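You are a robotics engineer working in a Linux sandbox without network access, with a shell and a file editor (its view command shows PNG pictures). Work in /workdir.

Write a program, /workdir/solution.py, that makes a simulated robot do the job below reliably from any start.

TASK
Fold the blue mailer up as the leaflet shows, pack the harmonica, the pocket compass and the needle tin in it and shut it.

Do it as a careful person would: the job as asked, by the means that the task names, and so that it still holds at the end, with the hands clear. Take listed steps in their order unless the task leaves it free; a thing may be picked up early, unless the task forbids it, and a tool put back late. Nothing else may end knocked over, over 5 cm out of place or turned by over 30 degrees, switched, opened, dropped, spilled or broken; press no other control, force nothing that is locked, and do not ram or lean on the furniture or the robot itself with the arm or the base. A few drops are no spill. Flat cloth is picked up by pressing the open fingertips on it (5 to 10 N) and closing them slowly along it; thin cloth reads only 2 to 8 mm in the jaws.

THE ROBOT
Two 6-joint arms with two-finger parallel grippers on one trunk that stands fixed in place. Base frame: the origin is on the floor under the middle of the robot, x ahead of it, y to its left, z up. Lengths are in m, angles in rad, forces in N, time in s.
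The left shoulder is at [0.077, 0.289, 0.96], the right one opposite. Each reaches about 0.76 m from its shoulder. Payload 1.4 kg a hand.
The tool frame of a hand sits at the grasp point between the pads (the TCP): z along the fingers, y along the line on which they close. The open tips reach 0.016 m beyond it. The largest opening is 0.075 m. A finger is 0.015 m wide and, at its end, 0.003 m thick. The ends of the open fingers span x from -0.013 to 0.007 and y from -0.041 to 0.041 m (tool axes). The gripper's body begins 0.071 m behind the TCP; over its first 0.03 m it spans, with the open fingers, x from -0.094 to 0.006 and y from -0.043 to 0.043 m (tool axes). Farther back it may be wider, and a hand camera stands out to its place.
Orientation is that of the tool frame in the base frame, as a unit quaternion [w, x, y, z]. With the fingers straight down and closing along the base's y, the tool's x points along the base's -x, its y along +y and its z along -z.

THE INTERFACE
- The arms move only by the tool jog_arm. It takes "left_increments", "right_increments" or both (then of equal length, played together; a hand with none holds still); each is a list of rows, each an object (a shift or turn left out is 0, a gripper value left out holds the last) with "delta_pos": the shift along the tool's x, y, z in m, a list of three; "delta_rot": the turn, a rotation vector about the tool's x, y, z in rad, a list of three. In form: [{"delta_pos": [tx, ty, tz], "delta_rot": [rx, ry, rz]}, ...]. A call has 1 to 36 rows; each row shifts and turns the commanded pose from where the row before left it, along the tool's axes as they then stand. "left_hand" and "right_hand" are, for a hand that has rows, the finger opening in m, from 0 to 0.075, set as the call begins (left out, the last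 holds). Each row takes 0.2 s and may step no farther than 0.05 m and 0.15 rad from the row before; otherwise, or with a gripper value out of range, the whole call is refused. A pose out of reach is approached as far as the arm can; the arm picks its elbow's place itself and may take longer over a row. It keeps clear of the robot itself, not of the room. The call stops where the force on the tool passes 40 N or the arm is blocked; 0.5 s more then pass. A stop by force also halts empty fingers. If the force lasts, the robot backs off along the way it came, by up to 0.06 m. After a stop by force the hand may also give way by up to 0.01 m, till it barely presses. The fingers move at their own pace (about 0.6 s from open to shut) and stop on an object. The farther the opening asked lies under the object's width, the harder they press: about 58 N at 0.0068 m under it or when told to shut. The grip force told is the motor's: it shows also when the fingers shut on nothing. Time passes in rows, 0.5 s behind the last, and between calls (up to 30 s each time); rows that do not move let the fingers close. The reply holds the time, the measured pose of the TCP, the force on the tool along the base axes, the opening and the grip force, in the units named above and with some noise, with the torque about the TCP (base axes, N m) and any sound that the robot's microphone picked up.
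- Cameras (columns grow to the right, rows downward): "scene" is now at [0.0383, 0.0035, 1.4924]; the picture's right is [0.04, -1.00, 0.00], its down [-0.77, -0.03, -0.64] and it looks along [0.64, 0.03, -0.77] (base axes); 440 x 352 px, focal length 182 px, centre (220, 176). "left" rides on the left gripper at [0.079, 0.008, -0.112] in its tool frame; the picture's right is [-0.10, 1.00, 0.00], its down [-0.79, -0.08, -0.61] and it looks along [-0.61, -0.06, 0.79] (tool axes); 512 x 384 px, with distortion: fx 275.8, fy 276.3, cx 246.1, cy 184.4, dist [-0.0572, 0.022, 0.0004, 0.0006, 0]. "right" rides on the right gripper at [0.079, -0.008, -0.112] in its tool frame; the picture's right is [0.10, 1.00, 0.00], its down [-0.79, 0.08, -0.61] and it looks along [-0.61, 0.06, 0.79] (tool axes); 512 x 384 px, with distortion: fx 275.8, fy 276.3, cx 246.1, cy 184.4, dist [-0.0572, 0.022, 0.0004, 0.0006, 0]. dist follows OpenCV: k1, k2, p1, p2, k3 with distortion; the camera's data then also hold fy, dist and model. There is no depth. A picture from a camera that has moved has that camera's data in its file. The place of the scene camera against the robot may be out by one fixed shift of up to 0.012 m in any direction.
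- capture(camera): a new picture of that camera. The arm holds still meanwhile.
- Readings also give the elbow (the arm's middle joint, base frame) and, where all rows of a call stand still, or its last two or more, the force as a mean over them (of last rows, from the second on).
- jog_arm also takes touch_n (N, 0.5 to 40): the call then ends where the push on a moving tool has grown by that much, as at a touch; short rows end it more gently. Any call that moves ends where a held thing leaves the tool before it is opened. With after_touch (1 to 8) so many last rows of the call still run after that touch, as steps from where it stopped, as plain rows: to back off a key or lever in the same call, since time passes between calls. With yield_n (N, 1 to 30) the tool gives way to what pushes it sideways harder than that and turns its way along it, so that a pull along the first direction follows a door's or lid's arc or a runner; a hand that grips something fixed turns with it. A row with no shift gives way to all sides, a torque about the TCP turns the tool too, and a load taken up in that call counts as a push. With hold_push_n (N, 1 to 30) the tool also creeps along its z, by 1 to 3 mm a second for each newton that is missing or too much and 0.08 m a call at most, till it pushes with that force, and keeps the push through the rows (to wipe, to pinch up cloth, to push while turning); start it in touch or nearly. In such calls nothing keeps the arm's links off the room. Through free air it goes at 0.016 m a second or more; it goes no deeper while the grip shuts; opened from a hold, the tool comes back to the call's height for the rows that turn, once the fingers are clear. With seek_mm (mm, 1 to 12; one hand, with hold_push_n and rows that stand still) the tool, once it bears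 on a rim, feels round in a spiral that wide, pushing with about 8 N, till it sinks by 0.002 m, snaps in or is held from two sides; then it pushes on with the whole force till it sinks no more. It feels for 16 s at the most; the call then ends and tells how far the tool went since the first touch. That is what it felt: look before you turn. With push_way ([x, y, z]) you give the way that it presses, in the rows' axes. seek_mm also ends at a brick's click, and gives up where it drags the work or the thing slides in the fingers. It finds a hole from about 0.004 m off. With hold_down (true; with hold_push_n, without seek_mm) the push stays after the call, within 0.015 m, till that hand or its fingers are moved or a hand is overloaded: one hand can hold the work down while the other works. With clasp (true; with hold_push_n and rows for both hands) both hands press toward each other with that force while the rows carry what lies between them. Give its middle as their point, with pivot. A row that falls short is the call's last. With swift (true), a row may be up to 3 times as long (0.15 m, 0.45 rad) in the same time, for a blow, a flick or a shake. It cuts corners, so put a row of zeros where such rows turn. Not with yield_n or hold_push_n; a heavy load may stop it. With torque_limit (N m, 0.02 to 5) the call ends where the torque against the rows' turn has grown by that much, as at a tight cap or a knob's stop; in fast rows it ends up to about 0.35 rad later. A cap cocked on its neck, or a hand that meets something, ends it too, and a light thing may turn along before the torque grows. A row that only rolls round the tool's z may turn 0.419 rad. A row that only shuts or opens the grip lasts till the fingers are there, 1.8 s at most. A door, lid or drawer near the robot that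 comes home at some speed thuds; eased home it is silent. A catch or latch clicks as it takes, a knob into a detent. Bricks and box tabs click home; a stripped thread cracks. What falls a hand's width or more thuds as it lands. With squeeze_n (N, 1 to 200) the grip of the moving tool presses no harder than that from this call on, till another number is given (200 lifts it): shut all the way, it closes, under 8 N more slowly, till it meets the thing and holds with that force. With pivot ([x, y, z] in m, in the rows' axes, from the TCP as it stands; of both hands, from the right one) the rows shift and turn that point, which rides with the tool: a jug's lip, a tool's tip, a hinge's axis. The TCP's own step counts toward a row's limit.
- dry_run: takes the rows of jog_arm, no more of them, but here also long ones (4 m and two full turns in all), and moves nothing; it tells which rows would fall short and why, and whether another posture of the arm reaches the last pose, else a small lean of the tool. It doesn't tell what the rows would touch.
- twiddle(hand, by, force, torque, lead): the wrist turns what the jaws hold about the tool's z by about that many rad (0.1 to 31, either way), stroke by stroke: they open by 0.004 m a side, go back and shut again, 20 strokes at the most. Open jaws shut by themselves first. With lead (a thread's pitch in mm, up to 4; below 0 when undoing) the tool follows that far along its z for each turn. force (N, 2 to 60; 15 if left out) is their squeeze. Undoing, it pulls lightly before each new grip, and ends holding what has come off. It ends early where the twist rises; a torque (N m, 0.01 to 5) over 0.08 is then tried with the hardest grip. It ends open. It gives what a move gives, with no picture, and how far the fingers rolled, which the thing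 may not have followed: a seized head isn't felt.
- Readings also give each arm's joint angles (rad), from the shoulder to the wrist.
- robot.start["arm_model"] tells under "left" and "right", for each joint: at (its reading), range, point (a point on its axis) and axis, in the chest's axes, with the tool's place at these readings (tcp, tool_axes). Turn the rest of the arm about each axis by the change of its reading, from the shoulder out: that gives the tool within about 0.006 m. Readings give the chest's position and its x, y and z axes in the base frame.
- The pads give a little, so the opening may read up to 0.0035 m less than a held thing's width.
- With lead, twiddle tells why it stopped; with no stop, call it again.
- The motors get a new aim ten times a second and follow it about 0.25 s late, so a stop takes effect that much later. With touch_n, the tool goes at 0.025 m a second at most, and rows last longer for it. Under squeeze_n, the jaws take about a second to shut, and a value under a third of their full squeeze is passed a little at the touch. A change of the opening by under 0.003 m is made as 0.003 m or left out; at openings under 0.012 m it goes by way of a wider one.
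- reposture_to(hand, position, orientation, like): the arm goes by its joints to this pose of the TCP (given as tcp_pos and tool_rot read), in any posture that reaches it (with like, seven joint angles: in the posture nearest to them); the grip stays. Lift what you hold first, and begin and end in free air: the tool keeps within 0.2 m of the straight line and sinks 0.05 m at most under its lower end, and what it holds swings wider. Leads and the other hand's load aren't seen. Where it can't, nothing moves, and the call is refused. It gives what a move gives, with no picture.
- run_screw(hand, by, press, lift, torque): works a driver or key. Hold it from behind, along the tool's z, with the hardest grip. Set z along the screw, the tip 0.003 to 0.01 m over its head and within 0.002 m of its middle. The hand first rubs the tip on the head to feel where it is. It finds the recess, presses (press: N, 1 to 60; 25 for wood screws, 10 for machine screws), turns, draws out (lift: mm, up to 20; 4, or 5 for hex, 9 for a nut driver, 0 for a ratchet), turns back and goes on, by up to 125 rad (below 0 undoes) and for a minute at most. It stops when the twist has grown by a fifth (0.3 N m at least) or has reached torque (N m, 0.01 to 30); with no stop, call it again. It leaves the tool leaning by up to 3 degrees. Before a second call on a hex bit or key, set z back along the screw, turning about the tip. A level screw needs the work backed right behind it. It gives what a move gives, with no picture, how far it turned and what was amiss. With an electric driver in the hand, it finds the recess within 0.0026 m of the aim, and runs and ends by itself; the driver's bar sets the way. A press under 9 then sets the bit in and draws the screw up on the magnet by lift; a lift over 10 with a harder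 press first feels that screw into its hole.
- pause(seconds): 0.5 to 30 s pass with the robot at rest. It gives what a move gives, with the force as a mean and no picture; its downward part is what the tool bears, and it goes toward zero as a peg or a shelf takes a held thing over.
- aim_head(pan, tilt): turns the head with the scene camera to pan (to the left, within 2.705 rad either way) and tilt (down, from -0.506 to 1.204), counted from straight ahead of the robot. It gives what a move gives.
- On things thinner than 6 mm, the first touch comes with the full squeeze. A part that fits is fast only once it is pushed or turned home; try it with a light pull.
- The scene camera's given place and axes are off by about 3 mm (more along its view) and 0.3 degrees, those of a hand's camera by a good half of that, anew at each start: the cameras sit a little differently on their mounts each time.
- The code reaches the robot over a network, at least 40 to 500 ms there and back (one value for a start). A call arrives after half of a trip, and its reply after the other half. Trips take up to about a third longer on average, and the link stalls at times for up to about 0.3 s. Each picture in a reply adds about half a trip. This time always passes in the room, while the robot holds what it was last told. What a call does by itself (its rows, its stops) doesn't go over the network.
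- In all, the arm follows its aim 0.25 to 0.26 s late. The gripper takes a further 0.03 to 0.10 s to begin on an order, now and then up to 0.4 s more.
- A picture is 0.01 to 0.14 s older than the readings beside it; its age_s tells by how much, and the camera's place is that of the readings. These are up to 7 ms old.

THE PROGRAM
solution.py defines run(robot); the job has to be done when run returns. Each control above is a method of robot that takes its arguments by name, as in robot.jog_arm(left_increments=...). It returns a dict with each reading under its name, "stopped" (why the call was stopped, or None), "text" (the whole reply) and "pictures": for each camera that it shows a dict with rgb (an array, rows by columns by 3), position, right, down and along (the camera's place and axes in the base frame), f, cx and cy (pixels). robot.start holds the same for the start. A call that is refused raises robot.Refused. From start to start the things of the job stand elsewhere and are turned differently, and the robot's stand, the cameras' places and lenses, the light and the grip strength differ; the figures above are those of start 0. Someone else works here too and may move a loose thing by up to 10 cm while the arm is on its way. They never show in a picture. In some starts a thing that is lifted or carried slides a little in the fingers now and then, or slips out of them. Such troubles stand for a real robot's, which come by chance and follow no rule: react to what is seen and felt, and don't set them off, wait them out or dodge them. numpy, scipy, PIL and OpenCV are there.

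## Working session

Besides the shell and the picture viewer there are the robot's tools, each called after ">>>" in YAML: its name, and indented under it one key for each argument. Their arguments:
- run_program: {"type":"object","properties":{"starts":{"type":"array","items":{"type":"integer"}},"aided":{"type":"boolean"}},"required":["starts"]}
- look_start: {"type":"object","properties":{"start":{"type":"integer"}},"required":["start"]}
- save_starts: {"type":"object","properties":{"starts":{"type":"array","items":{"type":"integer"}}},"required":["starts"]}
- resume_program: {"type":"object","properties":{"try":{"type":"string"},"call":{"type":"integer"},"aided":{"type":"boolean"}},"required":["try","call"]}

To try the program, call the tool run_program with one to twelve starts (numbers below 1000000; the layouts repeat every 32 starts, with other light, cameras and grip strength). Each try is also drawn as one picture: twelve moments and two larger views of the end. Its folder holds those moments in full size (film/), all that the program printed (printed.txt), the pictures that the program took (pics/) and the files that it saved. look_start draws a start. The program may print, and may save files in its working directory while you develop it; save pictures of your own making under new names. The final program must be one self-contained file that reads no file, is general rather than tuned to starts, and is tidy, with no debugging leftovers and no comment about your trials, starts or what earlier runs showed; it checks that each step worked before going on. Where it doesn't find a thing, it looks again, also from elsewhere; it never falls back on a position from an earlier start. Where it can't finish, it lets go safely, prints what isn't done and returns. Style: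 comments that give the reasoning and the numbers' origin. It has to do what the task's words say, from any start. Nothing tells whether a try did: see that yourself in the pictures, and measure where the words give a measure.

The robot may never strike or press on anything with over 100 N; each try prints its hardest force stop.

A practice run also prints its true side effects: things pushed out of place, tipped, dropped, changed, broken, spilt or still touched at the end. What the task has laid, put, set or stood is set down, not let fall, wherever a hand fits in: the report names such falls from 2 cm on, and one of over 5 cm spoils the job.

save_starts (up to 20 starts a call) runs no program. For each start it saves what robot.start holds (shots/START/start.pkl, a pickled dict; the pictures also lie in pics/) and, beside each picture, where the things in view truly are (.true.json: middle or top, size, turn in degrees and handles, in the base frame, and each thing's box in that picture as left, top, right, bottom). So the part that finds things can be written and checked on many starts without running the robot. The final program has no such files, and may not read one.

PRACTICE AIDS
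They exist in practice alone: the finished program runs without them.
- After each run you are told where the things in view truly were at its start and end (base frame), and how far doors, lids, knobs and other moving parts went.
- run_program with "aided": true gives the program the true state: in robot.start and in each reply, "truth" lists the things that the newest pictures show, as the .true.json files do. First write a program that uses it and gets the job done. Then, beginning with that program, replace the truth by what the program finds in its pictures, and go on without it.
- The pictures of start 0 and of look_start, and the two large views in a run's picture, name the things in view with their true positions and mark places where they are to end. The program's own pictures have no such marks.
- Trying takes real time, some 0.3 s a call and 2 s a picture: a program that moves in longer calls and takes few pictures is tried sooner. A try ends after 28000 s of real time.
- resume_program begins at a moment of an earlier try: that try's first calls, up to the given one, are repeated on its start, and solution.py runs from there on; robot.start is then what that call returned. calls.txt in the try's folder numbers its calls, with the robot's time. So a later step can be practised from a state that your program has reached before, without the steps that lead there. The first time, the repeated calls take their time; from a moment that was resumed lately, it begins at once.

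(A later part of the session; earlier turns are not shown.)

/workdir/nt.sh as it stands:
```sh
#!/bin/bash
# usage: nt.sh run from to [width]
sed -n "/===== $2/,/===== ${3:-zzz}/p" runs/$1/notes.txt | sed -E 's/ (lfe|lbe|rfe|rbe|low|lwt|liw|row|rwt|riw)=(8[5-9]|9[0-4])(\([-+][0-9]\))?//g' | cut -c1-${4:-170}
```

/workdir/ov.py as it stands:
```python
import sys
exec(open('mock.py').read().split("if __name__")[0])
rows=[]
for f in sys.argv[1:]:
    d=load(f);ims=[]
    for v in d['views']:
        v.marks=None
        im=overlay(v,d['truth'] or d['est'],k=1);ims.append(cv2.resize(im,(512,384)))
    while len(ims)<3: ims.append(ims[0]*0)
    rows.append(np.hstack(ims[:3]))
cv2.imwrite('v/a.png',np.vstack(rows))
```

```bash
cd /workdir; for s in 59 61 62 63 68 73 78 71 74 81 85; do echo "#### $s"; ./nt.sh 084_start$s tuck zzz 190 | grep -v "   w " | sed -E 's/ fw=(89|90|91)(\([-+][0-9]\))? bw=(89|90|91)(\([-+][0-9]\))?//; s/\(prior[^)]*\)//; s/ [lr]lw=[0-9]*(\([-+][0-9]*\))?//g' | grep -v "pinch\|checkpoint\|=====" | head -14; done
```

```text
#### 59
1344 M back_up<fold_tuck err 4 -1 -1.0  l=-6 tf=21(-4) misfit 0.04
1360 M check<fold_tuck err -1 -1 -0.2  l=-9 tf=52(+13) misfit 0.06
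1365 M back_up<shut err -0 -1 -0.2  l=-9 tf=52(+13) misfit 0.02
1375 M close_lid<shut err 2 -1 0.2  l=-8 tf=52 misfit 0.07
1453 M check<shut err 0 2 0.3  l=92(-6) tf=88(-3) misfit 0.01
1459 M hold<press_lid err 1 1 0.3  l=92 tf=88(-4) misfit 0.03
1466    lid height 61.1
1470 M check<shut err 1 2 0.3  l=92 tf=88(-4) misfit 0.01
#### 61
1310 M back_up<fold_tuck err 2 -1 -0.2  l=-7 tf=16 misfit 0.03
1326 M check<fold_tuck err 1 -1 -0.1  l=-8 tf=46(+75) misfit 0.07
1332 M back_up<shut err 1 -1 0.7  l=-8 tf=46(+75) misfit 0.03
1342 M close_lid<shut err 2 -1 0.3  l=-8 tf=46(+77) misfit 0.09
1401 1401 trouble: the tuck flap does not pass the front wall @ close_lid:1959<shut:2109
1413 M insist err 0 -1 0.2  l=32 tf=50(-3) misfit 0.11
1419 M back_up<shut err 1 -1 0.5  l=32 tf=50(-3) misfit 0.04
1430 M close_lid<shut err 1 -1 0.3  l=32 tf=50 misfit 0.02
1508 M check<shut err -0 -1 0.0  l=92(+5) tf=88(-6) misfit 0.02
1514 M hold<press_lid err -2 3 0.2  l=92 tf=88(-4) misfit 0.04
1521    lid height 60.4
1525 M check<shut err 0 -2 0.0  l=92(+4) tf=88(-6) misfit 0.02
#### 62
1352 M back_up<fold_tuck err 1 0 -0.7  l=-6 tf=18(+4) misfit 0.05
1368 M check<fold_tuck err -1 -1 0.2  l=-5 tf=48(+46) misfit 0.08
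1374 M back_up<shut err -1 -1 -0.2  l=-5 tf=48(+43) misfit 0.04
1385 M close_lid<shut err 2 1 -1.0  l=-5(+3) tf=48(+44) misfit 0.11
1434 1434 trouble: the tuck flap does not pass the front wall @ close_lid:1959<shut:2109
1446 M insist err 1 1 -0.6  l=33 tf=47(-3) misfit 0.16
1452 M back_up<shut err -0 -0 -0.5  l=33 tf=47(-3) misfit 0.05
1462 M close_lid<shut err -1 0 -0.5  l=33 tf=47(+3) misfit 0.03
1538 M check<shut err 1 2 -0.8  l=92(+5) tf=88(-6) misfit 0.05
1544 M hold<press_lid err 1 3 -0.5  l=92 tf=88(-4) misfit 0.05
1550    lid height 60.3
1554 M check<shut err 2 -1 -0.6  l=92(+4) tf=88(-5) misfit 0.05
#### 63
1194 M back_up<fold_tuck err 3 -2 -0.1  l=-7(+6) tf=20(-9) misfit 0.04
1210 M check<fold_tuck err 1 -1 -0.3  l=-8 tf=52(+90) misfit 0.05
1216 M back_up<shut err 2 -1 -0.2  l=-8 tf=52(+90) misfit 0.02
1226 M close_lid<shut err 3 -3 -0.2  l=-9 tf=49(+94) misfit 0.10
1289 1289 trouble: the tuck flap does not pass the front wall @ close_lid:1959<shut:2109
1301 M insist err -0 0 -0.5  l=28 tf=47(+73) misfit 0.13
1307 M back_up<shut err 1 -1 -0.3  l=28 tf=47(+73) misfit 0.05
1317 M close_lid<shut err 2 -2 -1.1  l=32 tf=50(+70) misfit 0.03
1380 1380 trouble: the tuck flap does not pass the front wall @ close_lid:1959<shut:2109
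1392 M insist err 1 -1 0.2  l=54 tf=42(+35) misfit 0.07
1398 M back_up<shut err -0 -4 0.3  l=54 tf=42(+26) misfit 0.03
1408 M close_lid<shut err -1 -3 0.1  l=54 tf=42(+3) misfit 0.01
1414 M close_lid<shut err -0 -3 0.0  l=54 tf=42 misfit 0.01
1487 1487 trouble: the tuck flap does not pass the front wall @ close_lid:1959<shut:2109
#### 68
1222 M back_up<fold_tuck err 2 -3 -0.3  l=-7 tf=16 misfit 0.03
1237 M check<fold_tuck err 2 -2 -0.0  l=-6 tf=50(-4) misfit 0.06
1243 M back_up<shut err 2 -1 0.1  l=-6 tf=50 misfit 0.03
1254 M close_lid<shut err 3 -2 -0.4  l=-6 tf=50 misfit 0.07
1299    >> 2010.6 stopped in row 1 (left hand): the held thing left the tool; the commanded pose is now the measured one
1300    >> 2012.6 stopped in row 5 (left hand): the held thing left the tool; the commanded pose is now the measured one
1303    >> 2015.8 stopped in row 1 (left hand): the held thing left the tool; the commanded pose is now the measured one
1305    >> 2019.8 stopped in row 2 (left hand): the held thing left the tool; the commanded pose is now the measured one
1306    >> 2021.7 stopped in row 4 (left hand): the held thing left the tool; the commanded pose is now the measured one
1307    >> 2023.8 stopped in row 2 (left hand): the held thing left the tool; the commanded pose is now the measured one
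1335 M check<shut err 2 1 -0.3  l=92(+24) tf=88 misfit 0.02
1341 M hold<press_lid err 2 1 -0.3  l=92(+3) tf=88(-5) misfit 0.03
1348    lid height 62.4
1352 M check<shut err 3 0 -0.3  l=92(+6) tf=88(-6) misfit 0.02
#### 73
1217 M back_up<fold_tuck err 2 -1 0.1  l=-6 tf=17 lwt=95(-5) misfit 0.04
1233 M check<fold_tuck err 2 -3 0.4  l=-7(+8) tf=50(+116) misfit 0.08
1239 M back_up<shut err 2 -2 0.5  l=-7(+8) tf=50(+118) misfit 0.04
1249 M close_lid<shut err 3 -1 0.9  l=-10(+3) tf=49(+117) misfit 0.12
1254 M close_lid<shut err 3 -2 -0.2  l=-11 tf=39(+126) misfit 0.14
1254    !! hands near: 11 mm
1255    !! hands near: 11 mm
1256    !! hands near: 11 mm
1257    !! hands near: 11 mm
1258    !! hands near: 11 mm
1259    !! hands near: 7 mm
1261    !! hands near: 11 mm
1263    !! hands near: 14 mm
1323 1323 trouble: the tuck flap does not pass the front wall @ close_lid:1959<shut:2109
#### 78
1275 M back_up<fold_tuck err 1 -1 0.1  l=-7 tf=20(+3) misfit 0.04
1291 M check<fold_tuck err -1 -1 -0.4  l=-7(+3) tf=48(+107) misfit 0.08
1297 M back_up<shut err -1 -1 -0.5  l=-7(+3) tf=48(+109) misfit 0.04
1308 M close_lid<shut err 1 -0 -1.3  l=-9(+3) tf=45(+116) misfit 0.10
1377 1377 trouble: the tuck flap does not pass the front wall @ close_lid:1959<shut:2109
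1379    >> 1874.0 stopped in row 2 (left hand): the held thing left the tool; the commanded pose is now the measured one
1391 M insist err -1 -0 0.2  l=34 tf=48(+117) misfit 0.11
1397 M back_up<shut err 0 -1 0.6  l=34 tf=48(+117) misfit 0.04
1408 M close_lid<shut err -0 0 0.0  l=34 tf=48(+116) misfit 0.02
1480 1480 trouble: the tuck flap does not pass the front wall @ close_lid:1959<shut:2109
1492 M insist err -1 1 0.1  l=54 tf=39(-5) misfit 0.06
1498 M back_up<shut err 0 -0 0.1  l=54 tf=39(-4) misfit 0.01
1509 M close_lid<shut err -0 1 -0.1  l=54 tf=39 misfit 0.01
1582 1582 trouble: the tuck flap does not pass the front wall @ close_lid:1959<shut:2109
#### 71
1353 M back_up<fold_tuck err 2 -2 -0.6  l=-4 tf=14 misfit 0.04
1369 M check<fold_tuck err -1 -1 0.7  l=-2(+6) tf=45(+21) misfit 0.06
1375 M back_up<shut err -0 -0 0.9  tf=45(+23) misfit 0.03
1386 M close_lid<shut err 2 -2 0.2  l=-2(+4) tf=45(-3) misfit 0.11
1462 M check<shut err -1 4 0.5  l=92(+4) tf=88(-6) misfit 0.03
1468 M hold<press_lid err -1 3 0.6  l=92 tf=88(-4) misfit 0.05
1475    lid height 60.7
1479 M check<shut err -0 3 0.6  l=92(+11) tf=88(-10) misfit 0.03
#### 74
1261 M back_up<fold_tuck err 3 -2 -0.9  l=-8 tf=20(-3) misfit 0.03
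1276 M check<fold_tuck err -1 -1 -0.1  l=-7 tf=51(+17) misfit 0.06
1282 M back_up<shut err -1 0 -0.1  l=-7 tf=51(+17) misfit 0.03
1293 M close_lid<shut err 1 -1 -0.2  l=-7(+3) tf=51 misfit 0.08
1332    >> 1669.8 stopped in row 2 (left hand): the held thing left the tool; the commanded pose is now the measured one
1366 M check<shut err 1 1 -0.3  l=92(+6) tf=88(-6) misfit 0.01
1372 M hold<press_lid err -1 1 -0.1  l=92 tf=88(-4) misfit 0.04
1379    lid height 61.9
1383 M check<shut err 1 0 -0.4  l=92(+7) tf=88(-7) misfit 0.01
#### 81
1435 M back_up<fold_tuck err 2 1 -0.4  l=-6(+6) tf=17 misfit 0.04
1451 M check<fold_tuck err 2 0 -0.4  l=-6 tf=48 misfit 0.06
1457 M back_up<shut err 2 0 -0.4  l=-6 tf=48 misfit 0.03
1468 M close_lid<shut err 6 2 -0.6  l=-6(+4) tf=48(-11) misfit 0.09
1543 M check<shut err 3 3 -0.4  l=92(+22) tf=88(-14) misfit 0.06
1549 M hold<press_lid err 2 5 0.0  l=92(+5) tf=88(-5) misfit 0.05
1555    lid height 61.7
1559 M check<shut err 5 -0 -0.2  l=92(+9) tf=88(-7) misfit 0.05
#### 85
1237 M back_up<fold_tuck err 3 -1 -0.4  l=-6 tf=16(-3) misfit 0.03
1253 M check<fold_tuck err -1 -1 -0.5  l=-5(+4) tf=47(+97) misfit 0.07
1259 M back_up<shut err -1 -1 -0.4  l=-5 tf=47(+98) misfit 0.03
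1270 M close_lid<shut err 1 -2 -0.7  l=-6 tf=46(+102) misfit 0.08
1335 1335 trouble: the tuck flap does not pass the front wall @ close_lid:1959<shut:2109
1347 M insist err -0 1 -0.2  l=24 tf=48(-3) misfit 0.09
1353 M back_up<shut err 0 -2 -0.0  l=24 tf=48(-5) misfit 0.03
1363 M close_lid<shut err -0 -2 -0.3  l=24 tf=48 misfit 0.02
1437 M check<shut err -1 1 -0.1  l=92 tf=88(-4) misfit 0.01
1443 M hold<press_lid err 0 1 -0.1  l=92(+4) tf=88 misfit 0.03
1449    lid height 62.3
1453 M check<shut err -1 1 -0.0  l=92(+6) tf=88(-7) misfit 0.01
```

```bash
cd /workdir; ./nt.sh 084_start90 start_front zzz 200 | head -75
```

```text
226 ===== start_front
233 M hold<start_flap err -0 -0 0.4 (prior -0 -1 0.6)  misfit 0.00
243 M lift<start_flap err -0 0 0.5 (prior -0 -0 0.4)  misfit 0.01
260 M start_flap<start_front err 1 2 0.5 (prior -0 0 0.5) fw=19(-3) misfit 0.01
268 M hold<start_front err -1 -0 0.4 (prior 1 2 0.5) fw=19 misfit 0.00
279 M tilt_up<start_front err -0 2 0.3 (prior -1 -0 0.4) fw=19 misfit 0.01
297 M check<start_front err 0 4 0.3 (prior -0 2 0.3) fw=26 misfit 0.01
298 == checkpoint start_front t 382.0
298 ===== fold_back
304 M hold<start_flap err -0 0 0.6 (prior 0 4 0.3) fw=26 misfit 0.00
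315 M lift<start_flap err -2 -1 0.6 (prior -0 0 0.6) fw=26 misfit 0.00
332 M start_flap<fold_back err -1 -0 0.9 (prior -2 -1 0.6) fw=26 tf=17(-3) misfit 0.00
339 M hold<fold_back err 0 -1 0.6 (prior -1 -0 0.9) fw=26 tf=17 misfit 0.01
350 M scoop<raise_lid err -2 -0 0.8 (prior 0 -1 0.6) fw=26 tf=17 misfit 0.01
360    >> 456.4 stopped in row 1 (right hand): the force on the tool passed its limit at 40 N (the readings are from after the stop); the commanded pose is now the measured one
362    pinch tuck flap left 2.0
389 M push_wall<fold_back err -3 -1 -0.2 (prior -2 -3 -0.2) fw=26 bw=41(-3) l=1(+3) tf=16(+3) misfit 0.00
407    >> 515.2 the right forearm leant on something, up to 5 N
408    >> 516.2 the right forearm leant on something, up to 5 N
409    >> 517.2 the right forearm leant on something, up to 5 N
410    >> 518.2 the right forearm leant on something, up to 5 N
412    >> 534.9 the right forearm leant on something, up to 5 N
413    >> 535.9 the right forearm leant on something, up to 5 N
414    >> 536.9 the right forearm leant on something, up to 4 N
421 M check<fold_back err 1 1 0.2 (prior -3 -1 -0.2) fw=26 bw=86 l=-7(+4) tf=20(-4) lbe=-13(+9) llw=0(+4) rbe=-13 misfit 0.01
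421 == checkpoint fold_back t None
421 ===== fold_front
427 M hold<fold_front err -0 0 -0.2 (prior 1 1 0.2) fw=26 bw=86 l=-7(+8) tf=20(+16) lbe=-13(+15) llw=0(+6) rbe=-13 rlw=0(-4) misfit 0.01
437 M push_wall<fold_front err -1 8 -0.2 (prior -0 0 -0.2) fw=26 bw=86(+10) l=-7(+6) tf=20(+14) lbe=-13(+14) llw=0(+6) rbe=-13(+4) misfit 0.04
467 M check<fold_front err 1 -1 0.7 (prior -2 7 -0.2) fw=94(+3) bw=86 l=-7 tf=19(+14) lfe=-38(+31) lbe=-13(+16) llw=0(+4) rfe=-38(+24) rbe=-13 misfit 0.02
467 == checkpoint fold_front t None
467 ===== right_ears
474 M pinch<pinch_front err 0 1 0.3 (prior 1 -1 0.7) fw=94(-3) bw=86 l=-7 tf=19(+5) lfe=-38(+36) lbe=-13(+18) llw=0(+4) rfe=-38(+7) rbe=-13 misfit 0.03
482    pinch front wall left 2.3
491 M push_flap<fold_ears err -1 -1 0.7 (prior 1 0 -0.0) fw=90(-6) bw=83 l=-7(+4) tf=19 lfe=-38(+35) lbe=-13(+11) llw=0(+5) rfe=-38 rbe=-13 misfit 0.02
528 M check<fold_ears err -2 -1 1.1 (prior -5 -5 -0.3) fw=90(-6) bw=82 l=-7(+3) tf=19(-3) lfe=-38(+30) lbe=-13 rbe=-13 misfit 0.02
534 M push_flap<fold_ears err -3 -2 1.0 (prior -2 -1 1.1) fw=90(-5) bw=82 l=-7 tf=19 lfe=-38(+29) lbe=-13 rbe=-13 misfit 0.02
569 M check<fold_ears err -2 -1 0.3 (prior -3 -1 1.0) fw=90(-7) bw=71 l=-7 tf=19 lfe=-38(+27) lbe=-13 rfe=73(+11) misfit 0.02
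575 M push_flap<fold_ears err -3 -1 1.2 (prior -2 -1 0.3) fw=90(-3) bw=71 l=-7 tf=19 lfe=-38(+26) lbe=-13(-3) rfe=73(+11) misfit 0.02
611 M check<fold_ears err -1 -2 0.4 (prior -2 -1 1.2) fw=90(-6) bw=71 l=-8 tf=19 lfe=-38(+24) lbe=-13 misfit 0.02
614 == checkpoint right_ears t 802.5
614 ===== left_ears
621 M pinch<pinch_front err 2 -1 -0.2 (prior -1 -2 0.4) fw=90(-3) bw=71 l=-8 tf=19 lfe=-38(+33) lbe=-13 misfit 0.02
631    pinch front wall right 2.7
643 M push_flap<fold_ears err -2 -0 0.5 (prior -7 -1 1.0) fw=89 bw=71 l=-8 tf=19 lfe=-38(+31) lbe=-13 misfit 0.02
680 M check<fold_ears err -1 -0 -0.2 (prior -5 2 1.5) fw=88 bw=71 l=-8 tf=19 lbe=-13 rbe=84 misfit 0.01
686 M push_flap<fold_ears err -2 0 0.1 (prior -1 -0 -0.2) fw=88 bw=71 l=-8 tf=19 lbe=-13 rbe=84 misfit 0.01
721 M check<fold_ears err -1 1 -0.4 (prior -1 -1 -0.9) fw=89 bw=65 l=-8 tf=19 rbe=84 misfit 0.01
727 M push_flap<fold_ears err -2 0 -0.5 (prior -1 1 -0.4) fw=89 bw=65 l=-8 tf=19 llw=-0(+3) rbe=84(+4) misfit 0.02
764 M check<fold_ears err -1 0 -0.4 (prior -2 -1 -0.5) fw=89 bw=65 l=-8(-3) tf=19 rbe=84(+4) misfit 0.02
767 == checkpoint left_ears t 996.4
767 ===== right_side
773 M pinch<pinch_ear err 1 -1 0.4 (prior -0 -1 -0.4) fw=90 bw=65 l=-8(-3) tf=19(+6)(+10) llw=-0(+3) rbe=84(+5) misfit 0.02
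780    pinch left back ear left 2.0
788 M tilt_up<fold_side err -1 1 0.3 (prior -1 0 -0.6) fw=90 bw=89 l=-8 tf=19 rbe=84(+5) misfit 0.01
823 M right_front<fold_side err -3 4 -0.3 (prior -5 3 -1.7) fw=90 bw=88 l=-8 tf=19(+4) row=42 misfit 0.01
833 M roll_in<fold_side err -4 2 0.6 (prior -8 6 -2.3) fw=93(-6) bw=88 l=-8 tf=19(+3) row=42 misfit 0.01
839 M roll_in<fold_side err -4 2 0.5 (prior -4 2 0.6) fw=93(-7) bw=88 l=-8(-3) tf=19(+4) row=42 misfit 0.02
860    .. right ahead 114 mm 22 deg [ 1.  6.  2. 14.  1. -3.]
861    .. right ahead 131 mm 26 deg [-0.  6.  2. 16.  1. -3.]
862    .. right ahead 145 mm 28 deg [-1.  7.  3. 17.  2. -3.]
863    >> 1110.0 stopped in row 1 (right hand): the arm was blocked; the commanded pose is now the measured one
863    .. right ahead 155 mm 30 deg [-1.  8.  3. 18.  2. -3.]
864    >> 1112.1 stopped in row 5 (right hand): the arm was blocked; the commanded pose is now the measured one
864    .. right ahead 155 mm 30 deg [-1.  7.  3. 19.  2. -3.]
870   r {'rows': 3, 'opening': 0, 'squeeze_n': 200} riw=14.8 rwt=67.5.1 fw=92.7 bw=87.9 grip 39.6 gap 0.0 [ 72.2 -74.3  69.4] lean -4.3 F [ 1.2 -0.3  7.3]
872   r {'rows': 3, 'opening': 0, 'squeeze_n': 8} riw=14.8 rwt=67.6.1 fw=92.7 bw=87.9 grip 40.2 gap 0.0 [ 72.1 -74.2  69.4] lean -4.3 F [ 0.8 -1.3  7.3]
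873    .. right ahead 125 mm 23 deg [ 0.  6.  2. 15. -3. -0.]
874    .. right ahead 125 mm 23 deg [ 0.  6.  2. 15. -3. -0.]
875   r {'rows': 1} riw=15.1 rwt=72.5.8 fw=92.7 bw=87.7 grip 40.0 gap 0.0 [ 85.8 -73.5  63.3] lean -1.5 F [-7.5 -1.2 20.6]
876    >> 1124.0 stopped in row 3 (right hand): the arm was blocked; the commanded pose is now the measured one
876    .. right ahead 177 mm 33 deg [ 0.  9.  3. 21. -4.  0.]
877    >> 1126.1 stopped in row 5 (right hand): the arm was blocked; the commanded pose is now the measured one
877    .. right ahead 161 mm 31 deg [ 0.  7.  3. 20. -4.  0.]
878    >> 1127.6 stopped in row 2 (right hand): the arm was blocked; the commanded pose is now the measured one
```

```bash
cd /workdir; grep -h "trouble\|>> \|\.\. \|!! " runs/084_start{59,61,62,68,71,74,81,85,63,78}/notes.txt | cut -c1-200 | grep -v "close_lid" | head -70
```

```text
136    >> 209.2 stopped in row 1 (left hand): the held thing left the tool; the commanded pose is now the measured one
136 136 trouble: stopped in row 1 (left hand): the held thing left the tool; the commanded pose is now the measured one @ follow:383<rest:392<rest:2264<settle:396<offset:1342<pick:1330<park:1390<clear
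420    >> 589.0 the right forearm leant on something, up to 5 N
421    >> 590.1 the right forearm leant on something, up to 5 N
422    >> 591.3 the right forearm leant on something, up to 5 N
423    >> 592.6 the right forearm leant on something, up to 4 N
427    >> 611.8 the right forearm leant on something, up to 5 N
428    >> 613.2 the right forearm leant on something, up to 5 N
885    >> 1254.8 heard: click
985    >> 1375.0 stopped in row 3 (left hand): the held thing left the tool; the commanded pose is now the measured one
993    >> 1384.8 heard: click
1075    >> 1501.4 heard: thud
1075    >> 1501.4 stopped in row 10 (right hand): the held thing left the tool; the commanded pose is now the measured one
1075    .. right ahead 273 mm 17 deg [36.  1. 11. -8.  6. 19.]
1075 1075 trouble: stopped in row 10 (right hand): the held thing left the tool; the commanded pose is now the measured one @ follow:383<travel:1112<pack:1443<put_in:2083
386    >> 525.6 stopped in row 1 (right hand): the force on the tool passed its limit at 40 N (the readings are from after the stop); the commanded pose is now the measured one
431    >> 588.9 the right forearm leant on something, up to 5 N
432    >> 590.0 the right forearm leant on something, up to 6 N
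433    >> 591.2 the right forearm leant on something, up to 6 N
434    >> 592.4 the right forearm leant on something, up to 6 N
435    >> 593.5 the right forearm leant on something, up to 5 N
437    >> 610.6 the right forearm leant on something, up to 4 N
438    >> 611.8 the right forearm leant on something, up to 4 N
439    >> 612.9 the right forearm leant on something, up to 4 N
900    >> 1270.2 stopped in row 3 (right hand): the held thing left the tool; the commanded pose is now the measured one
907    >> 1279.0 heard: click
1011    >> 1406.3 stopped in row 3 (left hand): the held thing left the tool; the commanded pose is now the measured one
1019    >> 1418.3 heard: click
355    >> 440.4 the right forearm leant on something, up to 5 N
356    >> 441.5 the right forearm leant on something, up to 4 N
357    >> 442.5 the right forearm leant on something, up to 5 N
358    >> 443.5 the right forearm leant on something, up to 5 N
360    >> 460.3 the right forearm leant on something, up to 5 N
361    >> 461.4 the right forearm leant on something, up to 5 N
670    >> 870.0 left hand out of reach, approached as far as the arm can: row 5 (row 5: the arm would meet the robot's body; short by 0.004 m and 0.0 rad)
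671 671 trouble: an arm could not follow its path @ send:347<follow:374<travel:1112<approach:1575<push_flap:1825<fold_ears:2040
675    >> 874.5 left hand out of reach, approached as far as the arm can: row 1 (row 1: the arm would meet the robot's body; short by 0.011 m and 0.017 rad)
939    >> 1198.9 stopped in row 3 (right hand): the held thing left the tool; the commanded pose is now the measured one
947    >> 1208.0 heard: click
1059    >> 1332.6 heard: click
339    >> 526.4 the right forearm leant on something, up to 4 N
340    >> 527.7 the right forearm leant on something, up to 4 N
341    >> 529.0 the right forearm leant on something, up to 4 N
342    >> 530.3 the right forearm leant on something, up to 4 N
805    >> 1268.5 stopped in row 3 (right hand): the held thing left the tool; the commanded pose is now the measured one
813    >> 1280.3 heard: click
919    >> 1426.9 stopped in row 3 (left hand): the held thing left the tool; the commanded pose is now the measured one
927    >> 1438.4 heard: click
1299    >> 2010.6 stopped in row 1 (left hand): the held thing left the tool; the commanded pose is now the measured one
1300    >> 2012.6 stopped in row 5 (left hand): the held thing left the tool; the commanded pose is now the measured one
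1303    >> 2015.8 stopped in row 1 (left hand): the held thing left the tool; the commanded pose is now the measured one
1305    >> 2019.8 stopped in row 2 (left hand): the held thing left the tool; the commanded pose is now the measured one
1306    >> 2021.7 stopped in row 4 (left hand): the held thing left the tool; the commanded pose is now the measured one
1307    >> 2023.8 stopped in row 2 (left hand): the held thing left the tool; the commanded pose is now the measured one
404    >> 664.2 the right forearm leant on something, up to 5 N
405    >> 665.6 the right forearm leant on something, up to 5 N
406    >> 667.0 the right forearm leant on something, up to 5 N
410    >> 687.2 the right forearm leant on something, up to 5 N
411    >> 688.6 the right forearm leant on something, up to 5 N
866    >> 1452.1 stopped in row 3 (right hand): the held thing left the tool; the commanded pose is now the measured one
873    >> 1462.5 heard: click
986    >> 1630.7 heard: click
1140    >> 1896.5 heard: thud
1140    >> 1896.5 stopped in row 13 (left hand): the held thing left the tool; the commanded pose is now the measured one
1140    .. left ahead 194 mm 4 deg [24. 13. -4. -7.  9. 26.]
1140 1140 trouble: stopped in row 13 (left hand): the held thing left the tool; the commanded pose is now the measured one @ follow:383<travel:1112<pack:1443<put_in:2083
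389    >> 482.2 the right forearm leant on something, up to 4 N
390    >> 483.3 the right forearm leant on something, up to 4 N
391    >> 484.3 the right forearm leant on something, up to 4 N
844    >> 1083.5 stopped in row 3 (right hand): the held thing left the tool; the commanded pose is now the measured one
```

View /workdir/runs/084_start90/film.png

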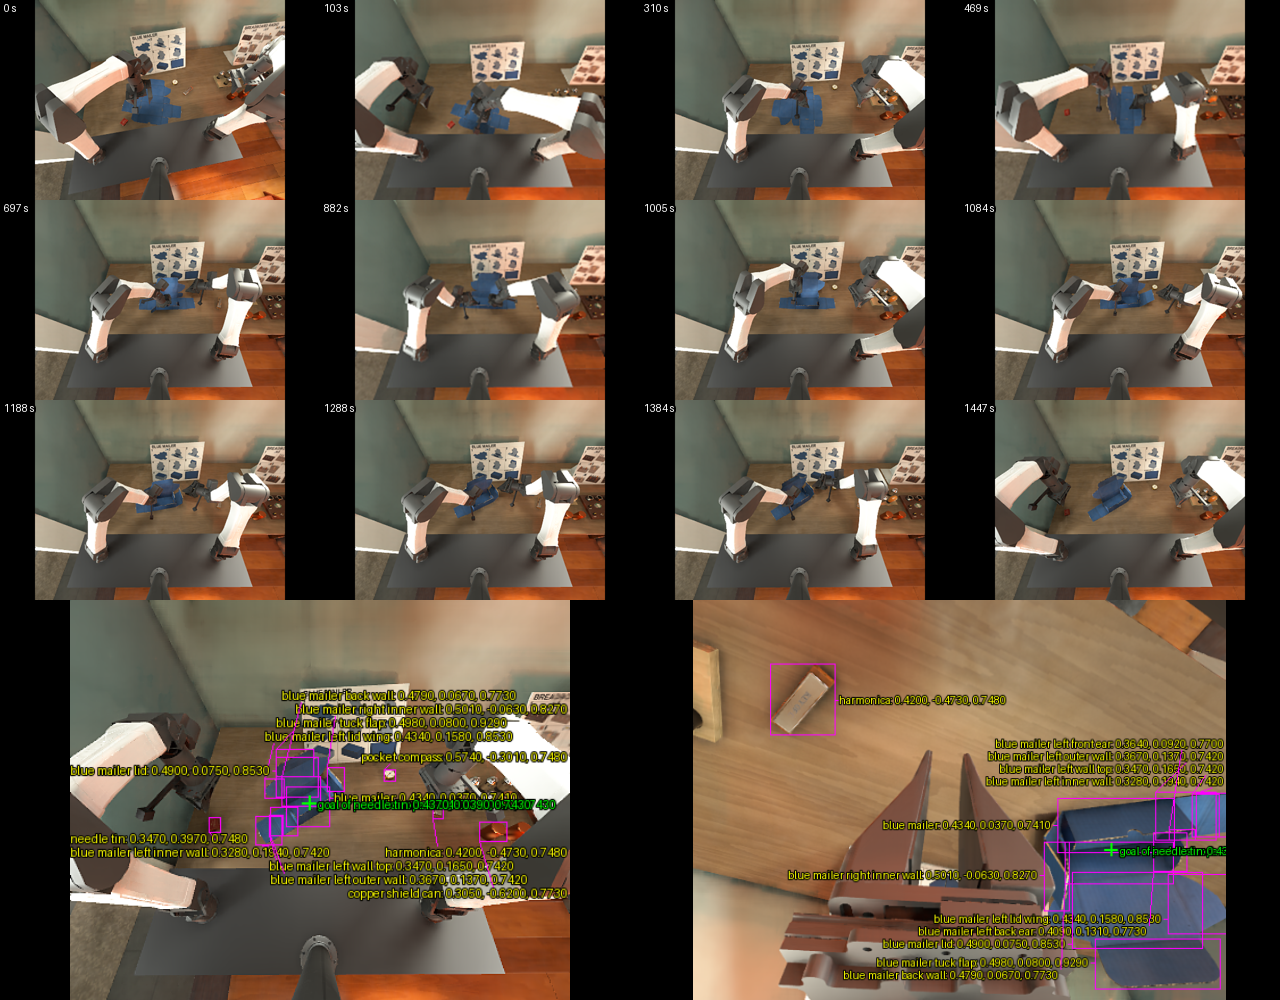

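```bash
cd /workdir; sed -n '833,880p' runs/084_start90/log.txt | cut -c1-150; ls runs/084_start90/ | head -30; ls runs/084_start90/film
```

```text
1038 1317.1 r L[0 1 2] 2.0 R[-4 -2 12] 36.7 roll_in:1872<fold_side:2061<insist:2158
1039 1318.3 r L[0 1 2] 2.0 R[-5 -2 11] 22.2 roll_in:1873<fold_side:2061<insist:2158
1040 1319.5 r L[-1  0  2] 2.0 R[-4 -1  7] 22.6 seat:1884<roll_in:1875<fold_side:2061
1041 1321.2 r L[0 0 1] 2.0 R[ 0 -1  5] 0.0 rest:392<rest:2264<seat:1885
1043 1322.6 r L[1 0 0] 2.0 R[0 0 6] 0.0 rest:392<rest:2264<seat:1886
1045 1324.2 r L[ 0 -1 -1] 2.0 R[-1 -4 15] 0.0 seat:1888<roll_in:1875<fold_side:2061
1046 1325.0 r L[0 0 1] 2.0 R[-1 -5 14] 0.0 rest:392<rest:2264<seat:1889
1048 1326.9 r L[-1  0  3] 2.0 R[ 0 -2  2] 0.0 seat:1890<roll_in:1875<fold_side:2061
1049 1329.0 lr L[-2  1  5] 2.0 R[ 0 -1  2] 0.0 seat:1890<roll_in:1875<fold_side:2061
1050 1330.5 r L[-1  1  1] 2.0 R[ 0 -1  2] 0.0 seat:1890<roll_in:1875<fold_side:2061
1051 1331.8 lr L[-1  0  1] 2.0 R[ 0 -1  0] 0.0 rest:392<rest:2264<withdraw:2141
1052 1332.8 l L[0 0 1] 2.0 R[ 0 -1  1] 0.0 ease:1134<let_go:1137<withdraw:2149
1053 1334.0 l L[ 0 -1 -1] 17.9 R[0 0 1] 0.0 rest:392<rest:2264<let_go:1138
1054 1335.6 l L[ 1 -2  0] 17.9 R[0 0 0] 0.0 let_go:1140<withdraw:2149<insist:2164
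1055 1336.7 r L[ 1 -1  0] 17.9 R[ 0 -1  1] 0.0 ease:1134<let_go:1137<withdraw:2149
1056 1337.9 r L[ 1 -1  0] 17.9 R[ 0 -1  1] 16.0 rest:392<rest:2264<let_go:1138
1057 1339.5 r L[ 1 -1 -1] 17.9 R[1 0 0] 16.0 let_go:1140<withdraw:2149<insist:2164
1058 1342.5 l L[-1 -1 -1] 17.9 R[ 2  0 -1] 16.0 travel:1112<aside:1119<withdraw:2150
1059 1346.4 r L[ 0  0 -1] 17.9 R[ 0  0 -1] 16.0 travel:1112<aside:1119<withdraw:2150
1063 1350.5 l L[0 0 0] 36.3 R[ 0  0 -1] 16.0 travel:1112<approach:1575<pinch:1608
1064 1351.3 l L[0 0 0] 36.3 R[ 0  0 -1] 16.0 rest:392<rest:2264<settle:396
1065 1352.3 l L[ 0 -2  0] 36.3 R[ 1  0 -1] 16.0 rest:392<rest:2264<settle:413
1069 1354.4 l L[-1 -1  1] 36.3 R[0 0 0] 16.0 pinch:1611<pinch_ear:1650<fold_side:2055
1070 1355.2 l L[0 0 0] 36.3 R[-1  0 -1] 16.0 rest:392<rest:2264<settle:396
1071 1356.3 l L[-1  0  0] 36.3 R[-1  0 -1] 16.0 rest:392<rest:2264<settle:413
1072 1357.3 l L[-1  1  0] 36.3 R[1 0 0] 16.0 rest:392<rest:2264<settle:413
1073 1358.9 l L[-1 -1  0] 36.3 R[-1  0  0] 16.0 pinch:1613<pinch_ear:1650<fold_side:2055
1074 1359.8 l L[-2  0  1] 36.3 R[ 0  0 -1] 16.0 rest:392<rest:2264<settle:396
1075 1360.8 l L[ 1  0 -1] 36.3 R[1 0 0] 16.0 rest:392<rest:2264<settle:413
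1076 1361.6 l L[ 0 -1 -1] 8.2 R[0 0 0] 16.0 rest:392<rest:2264<close_on:1620
1077 1363.0 l L[-1 -1 -1] 2.0 R[1 0 0] 16.0 rest:392<rest:2264<close_on:1621
1078 1363.8 l L[ 1 -1  0] 2.0 R[ 0 -1  0] 16.0 carry:1658<pinch_ear:1651<fold_side:2055
1079 1365.1 l L[ 0 -1  9] 2.0 R[ 0  0 -1] 16.0 press_down:1668<fold_side:2056<insist:2158
1080 1368.1 r L[ 1 -1  7] 2.0 R[1 0 1] 0.0 travel:1112<approach:1575<right_front:1839
1081 1369.0 r L[1 0 7] 2.0 R[0 0 0] 0.0 rest:392<rest:2264<settle:396
1085 1371.2 r L[ 2 -1  8] 2.0 R[-2  0  0] 0.0 right_front:1840<fold_side:2060<insist:2158
1086 1372.0 r L[2 0 8] 2.0 R[-2  0  0] 0.0 rest:392<rest:2264<settle:396
1087 1373.0 r L[0 0 7] 2.0 R[ 0  1 -2] 0.0 rest:392<rest:2264<settle:413
1088 1377.9 r L[ 1 -1  9] 2.0 R[ 2  1 -1] 0.0 right_front:1842<fold_side:2060<insist:2158
1089 1381.9 r L[ 0 -1  9] 2.0 R[0 1 0] 49.9 travel:1112<approach:1575<roll_in:1863
1090 1382.8 r L[1 0 8] 2.0 R[-1  0  0] 49.9 rest:392<rest:2264<settle:396
1091 1383.8 r L[ 0 -1  9] 2.0 R[ 1 -1  0] 49.9 rest:392<rest:2264<settle:413
1095 1385.9 r L[ 1 -1  7] 2.0 R[-2  0  1] 49.9 travel:1112<approach:1575<roll_in:1863
1096 1386.7 r L[ 1 -2  8] 2.0 R[-2 -1  0] 49.9 rest:392<rest:2264<settle:396
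1097 1387.7 r L[ 0 -1  8] 2.0 R[ 0  0 -1] 49.9 rest:392<rest:2264<settle:413
1101 1390.3 r L[ 1 -1  7] 2.0 R[ 2 -1 -1] 49.9 roll_in:1868<fold_side:2061<insist:2158
1102 1391.2 r L[1 0 7] 2.0 R[ 2  0 -1] 49.9 rest:392<rest:2264<settle:396
1103 1392.2 r L[ 0 -2  8] 2.0 R[ 1  0 -2] 49.9 rest:392<rest:2264<settle:413
calls.txt
f0089.pk
film
film.png
log.txt
m0168.pk
m0174.pk
m0181.pk
m0187.pk
m0194.pk
m0200.pk
m0207.pk
m0213.pk
m0220.pk
m0226.pk
m0233.pk
m0243.pk
m0260.pk
m0268.pk
m0279.pk
m0297.pk
m0304.pk
m0315.pk
m0332.pk
m0339.pk
m0350.pk
m0389.pk
m0421.pk
m0427.pk
m0437.pk
00_0s.png
01_103s.png
02_310s.png
03_469s.png
04_697s.png
05_882s.png
06_1005s.png
07_1084s.png
08_1188s.png
09_1288s.png
10_1384s.png
11_1447s.png
```

```bash
cd /workdir; awk '$1>=823 && $1<=880' runs/084_start90/log.txt | cut -c1-150; grep "^839 \|^833 \|^823 \|^788 " runs/084_start90/notes.txt; python3 ov.py runs/084_start90/m0839.pk
```

```text
824 1066.1 r L[-2  2 11] 2.0 R[-1  0  0] 0.0 right_front:1840<fold_side:2060<insist:2158
825 1066.9 r L[-1  1 11] 2.0 R[-1  0  0] 0.0 rest:392<rest:2264<settle:396
826 1068.1 r L[-2  2 11] 2.0 R[ 0  0 -1] 0.0 rest:392<rest:2264<settle:413
827 1072.9 r L[-2  3 13] 2.0 R[2 0 0] 0.0 right_front:1842<fold_side:2060<insist:2158
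828 1077.8 r L[-3  2 12] 2.0 R[1 1 2] 49.9 travel:1112<approach:1575<roll_in:1863
829 1078.6 r L[-2  2 12] 2.0 R[0 0 1] 49.9 rest:392<rest:2264<settle:396
830 1079.7 r L[-2  2 12] 2.0 R[ 0  0 -2] 49.9 rest:392<rest:2264<settle:413
834 1081.7 r L[-1  1 12] 2.0 R[-1  1  2] 49.9 travel:1112<approach:1575<roll_in:1863
835 1082.5 r L[-2  2 13] 2.0 R[-1  0  1] 49.9 rest:392<rest:2264<settle:396
836 1083.5 r L[-1  2 12] 2.0 R[ 0  0 -2] 49.9 rest:392<rest:2264<settle:413
840 1086.2 r L[-2  2 12] 2.0 R[ 0 -1  1] 49.9 roll_in:1868<fold_side:2061<insist:2158
841 1087.0 r L[-2  1 12] 2.0 R[ 0 -1  0] 49.9 rest:392<rest:2264<settle:396
842 1088.0 r L[-2  2 11] 2.0 R[-1  0 -2] 49.9 rest:392<rest:2264<settle:413
843 1089.1 r L[-2  2 11] 2.0 R[ 0 -1 -2] 49.9 steer:1124<roll_in:1870<fold_side:2061
844 1090.1 r L[-2  2 12] 2.0 R[ 1  0 -1] 49.9 steer:1124<roll_in:1870<fold_side:2061
845 1091.1 r L[-1  3 12] 2.0 R[ 1  0 -2] 49.9 steer:1124<roll_in:1870<fold_side:2061
846 1092.1 r L[-1  2 11] 2.0 R[ 1 -1 -1] 49.9 steer:1124<roll_in:1870<fold_side:2061
847 1093.2 r L[-1  2 11] 2.0 R[ 0 -1  0] 49.9 steer:1124<roll_in:1870<fold_side:2061
848 1094.2 r L[-2  1 11] 2.0 R[ 0  0 -1] 49.9 steer:1124<roll_in:1870<fold_side:2061
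849 1095.2 r L[-1  1 12] 2.0 R[ 2 -1  0] 49.9 steer:1124<roll_in:1870<fold_side:2061
850 1096.2 r L[-1  2 11] 2.0 R[ 1 -1  1] 49.9 steer:1124<roll_in:1870<fold_side:2061
851 1097.3 r L[-1  2 12] 2.0 R[-1 -2  3] 49.9 steer:1124<roll_in:1870<fold_side:2061
852 1098.4 r L[-1  1 12] 2.0 R[-1 -2  1] 49.9 steer:1124<roll_in:1870<fold_side:2061
853 1099.4 r L[-1  3 12] 2.0 R[ 0 -3  2] 49.9 steer:1124<roll_in:1870<fold_side:2061
854 1100.4 r L[-2  0 12] 2.0 R[ 0 -3  2] 49.9 steer:1124<roll_in:1870<fold_side:2061
855 1101.5 r L[-1  1 12] 2.0 R[ 0 -3  2] 50.3 steer:1124<roll_in:1870<fold_side:2061
856 1102.5 r L[-1  1 11] 2.0 R[-1 -2  2] 49.9 steer:1124<roll_in:1870<fold_side:2061
857 1103.5 r L[-1  2 11] 2.0 R[-3 -4  8] 50.7 steer:1124<roll_in:1870<fold_side:2061
858 1104.6 r L[-1  1 11] 2.0 R[-5 -6 14] 50.7 steer:1124<roll_in:1870<fold_side:2061
859 1105.6 r L[ 0  1 10] 2.0 R[-6 -5 17] 50.3 steer:1124<roll_in:1870<fold_side:2061
860 1106.6 r L[ 1  2 11] 2.0 R[-8 -5 20] 49.9 steer:1124<roll_in:1870<fold_side:2061
861 1107.7 r L[ 1  2 11] 2.0 R[-9 -3 22] 49.9 steer:1124<roll_in:1870<fold_side:2061
862 1108.7 r L[ 0  1 12] 2.0 R[-7 -2 23] 50.3 steer:1124<roll_in:1870<fold_side:2061
863 1110.0 r L[-1  2  3] 2.0 R[-1  0  3] 49.9 steer:1124<roll_in:1870<fold_side:2061
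864 1112.1 lr L[0 0 2] 2.0 R[-2 -1  4] 49.9 steer:1124<roll_in:1870<fold_side:2061
865 1113.0 r L[0 0 3] 2.0 R[2 2 4] 49.9 steer:1124<roll_in:1870<fold_side:2061
866 1114.2 r L[0 0 2] 2.0 R[-6 -6 15] 36.7 roll_in:1872<fold_side:2061<insist:2158
867 1115.4 r L[1 2 2] 2.0 R[-6 -3 16] 23.0 roll_in:1873<fold_side:2061<insist:2158
868 1116.7 r L[-2  2  3] 2.0 R[-3 -2 10] 23.0 seat:1884<roll_in:1875<fold_side:2061
869 1118.1 r L[1 1 1] 2.0 R[1 0 7] 0.0 rest:392<rest:2264<seat:1885
871 1119.5 r L[1 1 1] 2.0 R[ 1 -1  7] 0.0 rest:392<rest:2264<seat:1886
873 1121.2 r L[0 1 4] 2.0 R[-7 -3 23] 0.0 seat:1888<roll_in:1875<fold_side:2061
874 1122.0 r L[1 2 3] 2.0 R[-7 -2 21] 0.0 rest:392<rest:2264<seat:1889
876 1124.0 r L[-1  1  3] 2.0 R[-1 -1  4] 0.0 seat:1890<roll_in:1875<fold_side:2061
877 1126.1 lr L[0 2 4] 2.0 R[-2 -2  4] 0.0 seat:1890<roll_in:1875<fold_side:2061
878 1127.6 r L[-1  0  3] 2.0 R[-1 -1  3] 0.0 seat:1890<roll_in:1875<fold_side:2061
879 1128.8 lr L[0 0 0] 2.0 R[-2 -1  3] 0.0 rest:392<rest:2264<withdraw:2141
880 1129.9 l L[-1  1  0] 2.0 R[-1 -1  2] 0.0 ease:1134<let_go:1137<withdraw:2149
788 M tilt_up<fold_side err -1 1 0.3 (prior -1 0 -0.6) fw=90 bw=89 l=-8 tf=19 lfe=92(-6) lbe=89 rfe=91(-6) rbe=84(+5) misfit 0.01
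823 M right_front<fold_side err -3 4 -0.3 (prior -5 3 -1.7) fw=90 bw=88 l=-8 tf=19(+4) lfe=92(-5) lbe=88 rfe=91(-6) rbe=85 row=42 misfit 0.01
833 M roll_in<fold_side err -4 2 0.6 (prior -8 6 -2.3) fw=93(-6) bw=88 l=-8 tf=19(+3) lfe=92(-5) lbe=86(+4) rfe=91(-6) rbe=85 row=42 misfit 0.01
839 M roll_in<fold_side err -4 2 0.5 (prior -4 2 0.6) fw=93(-7) bw=88 l=-8(-3) tf=19(+4) lfe=92(-5) lbe=86(+4) rfe=91(-6) rbe=85 row=42 misfit 0.02
```

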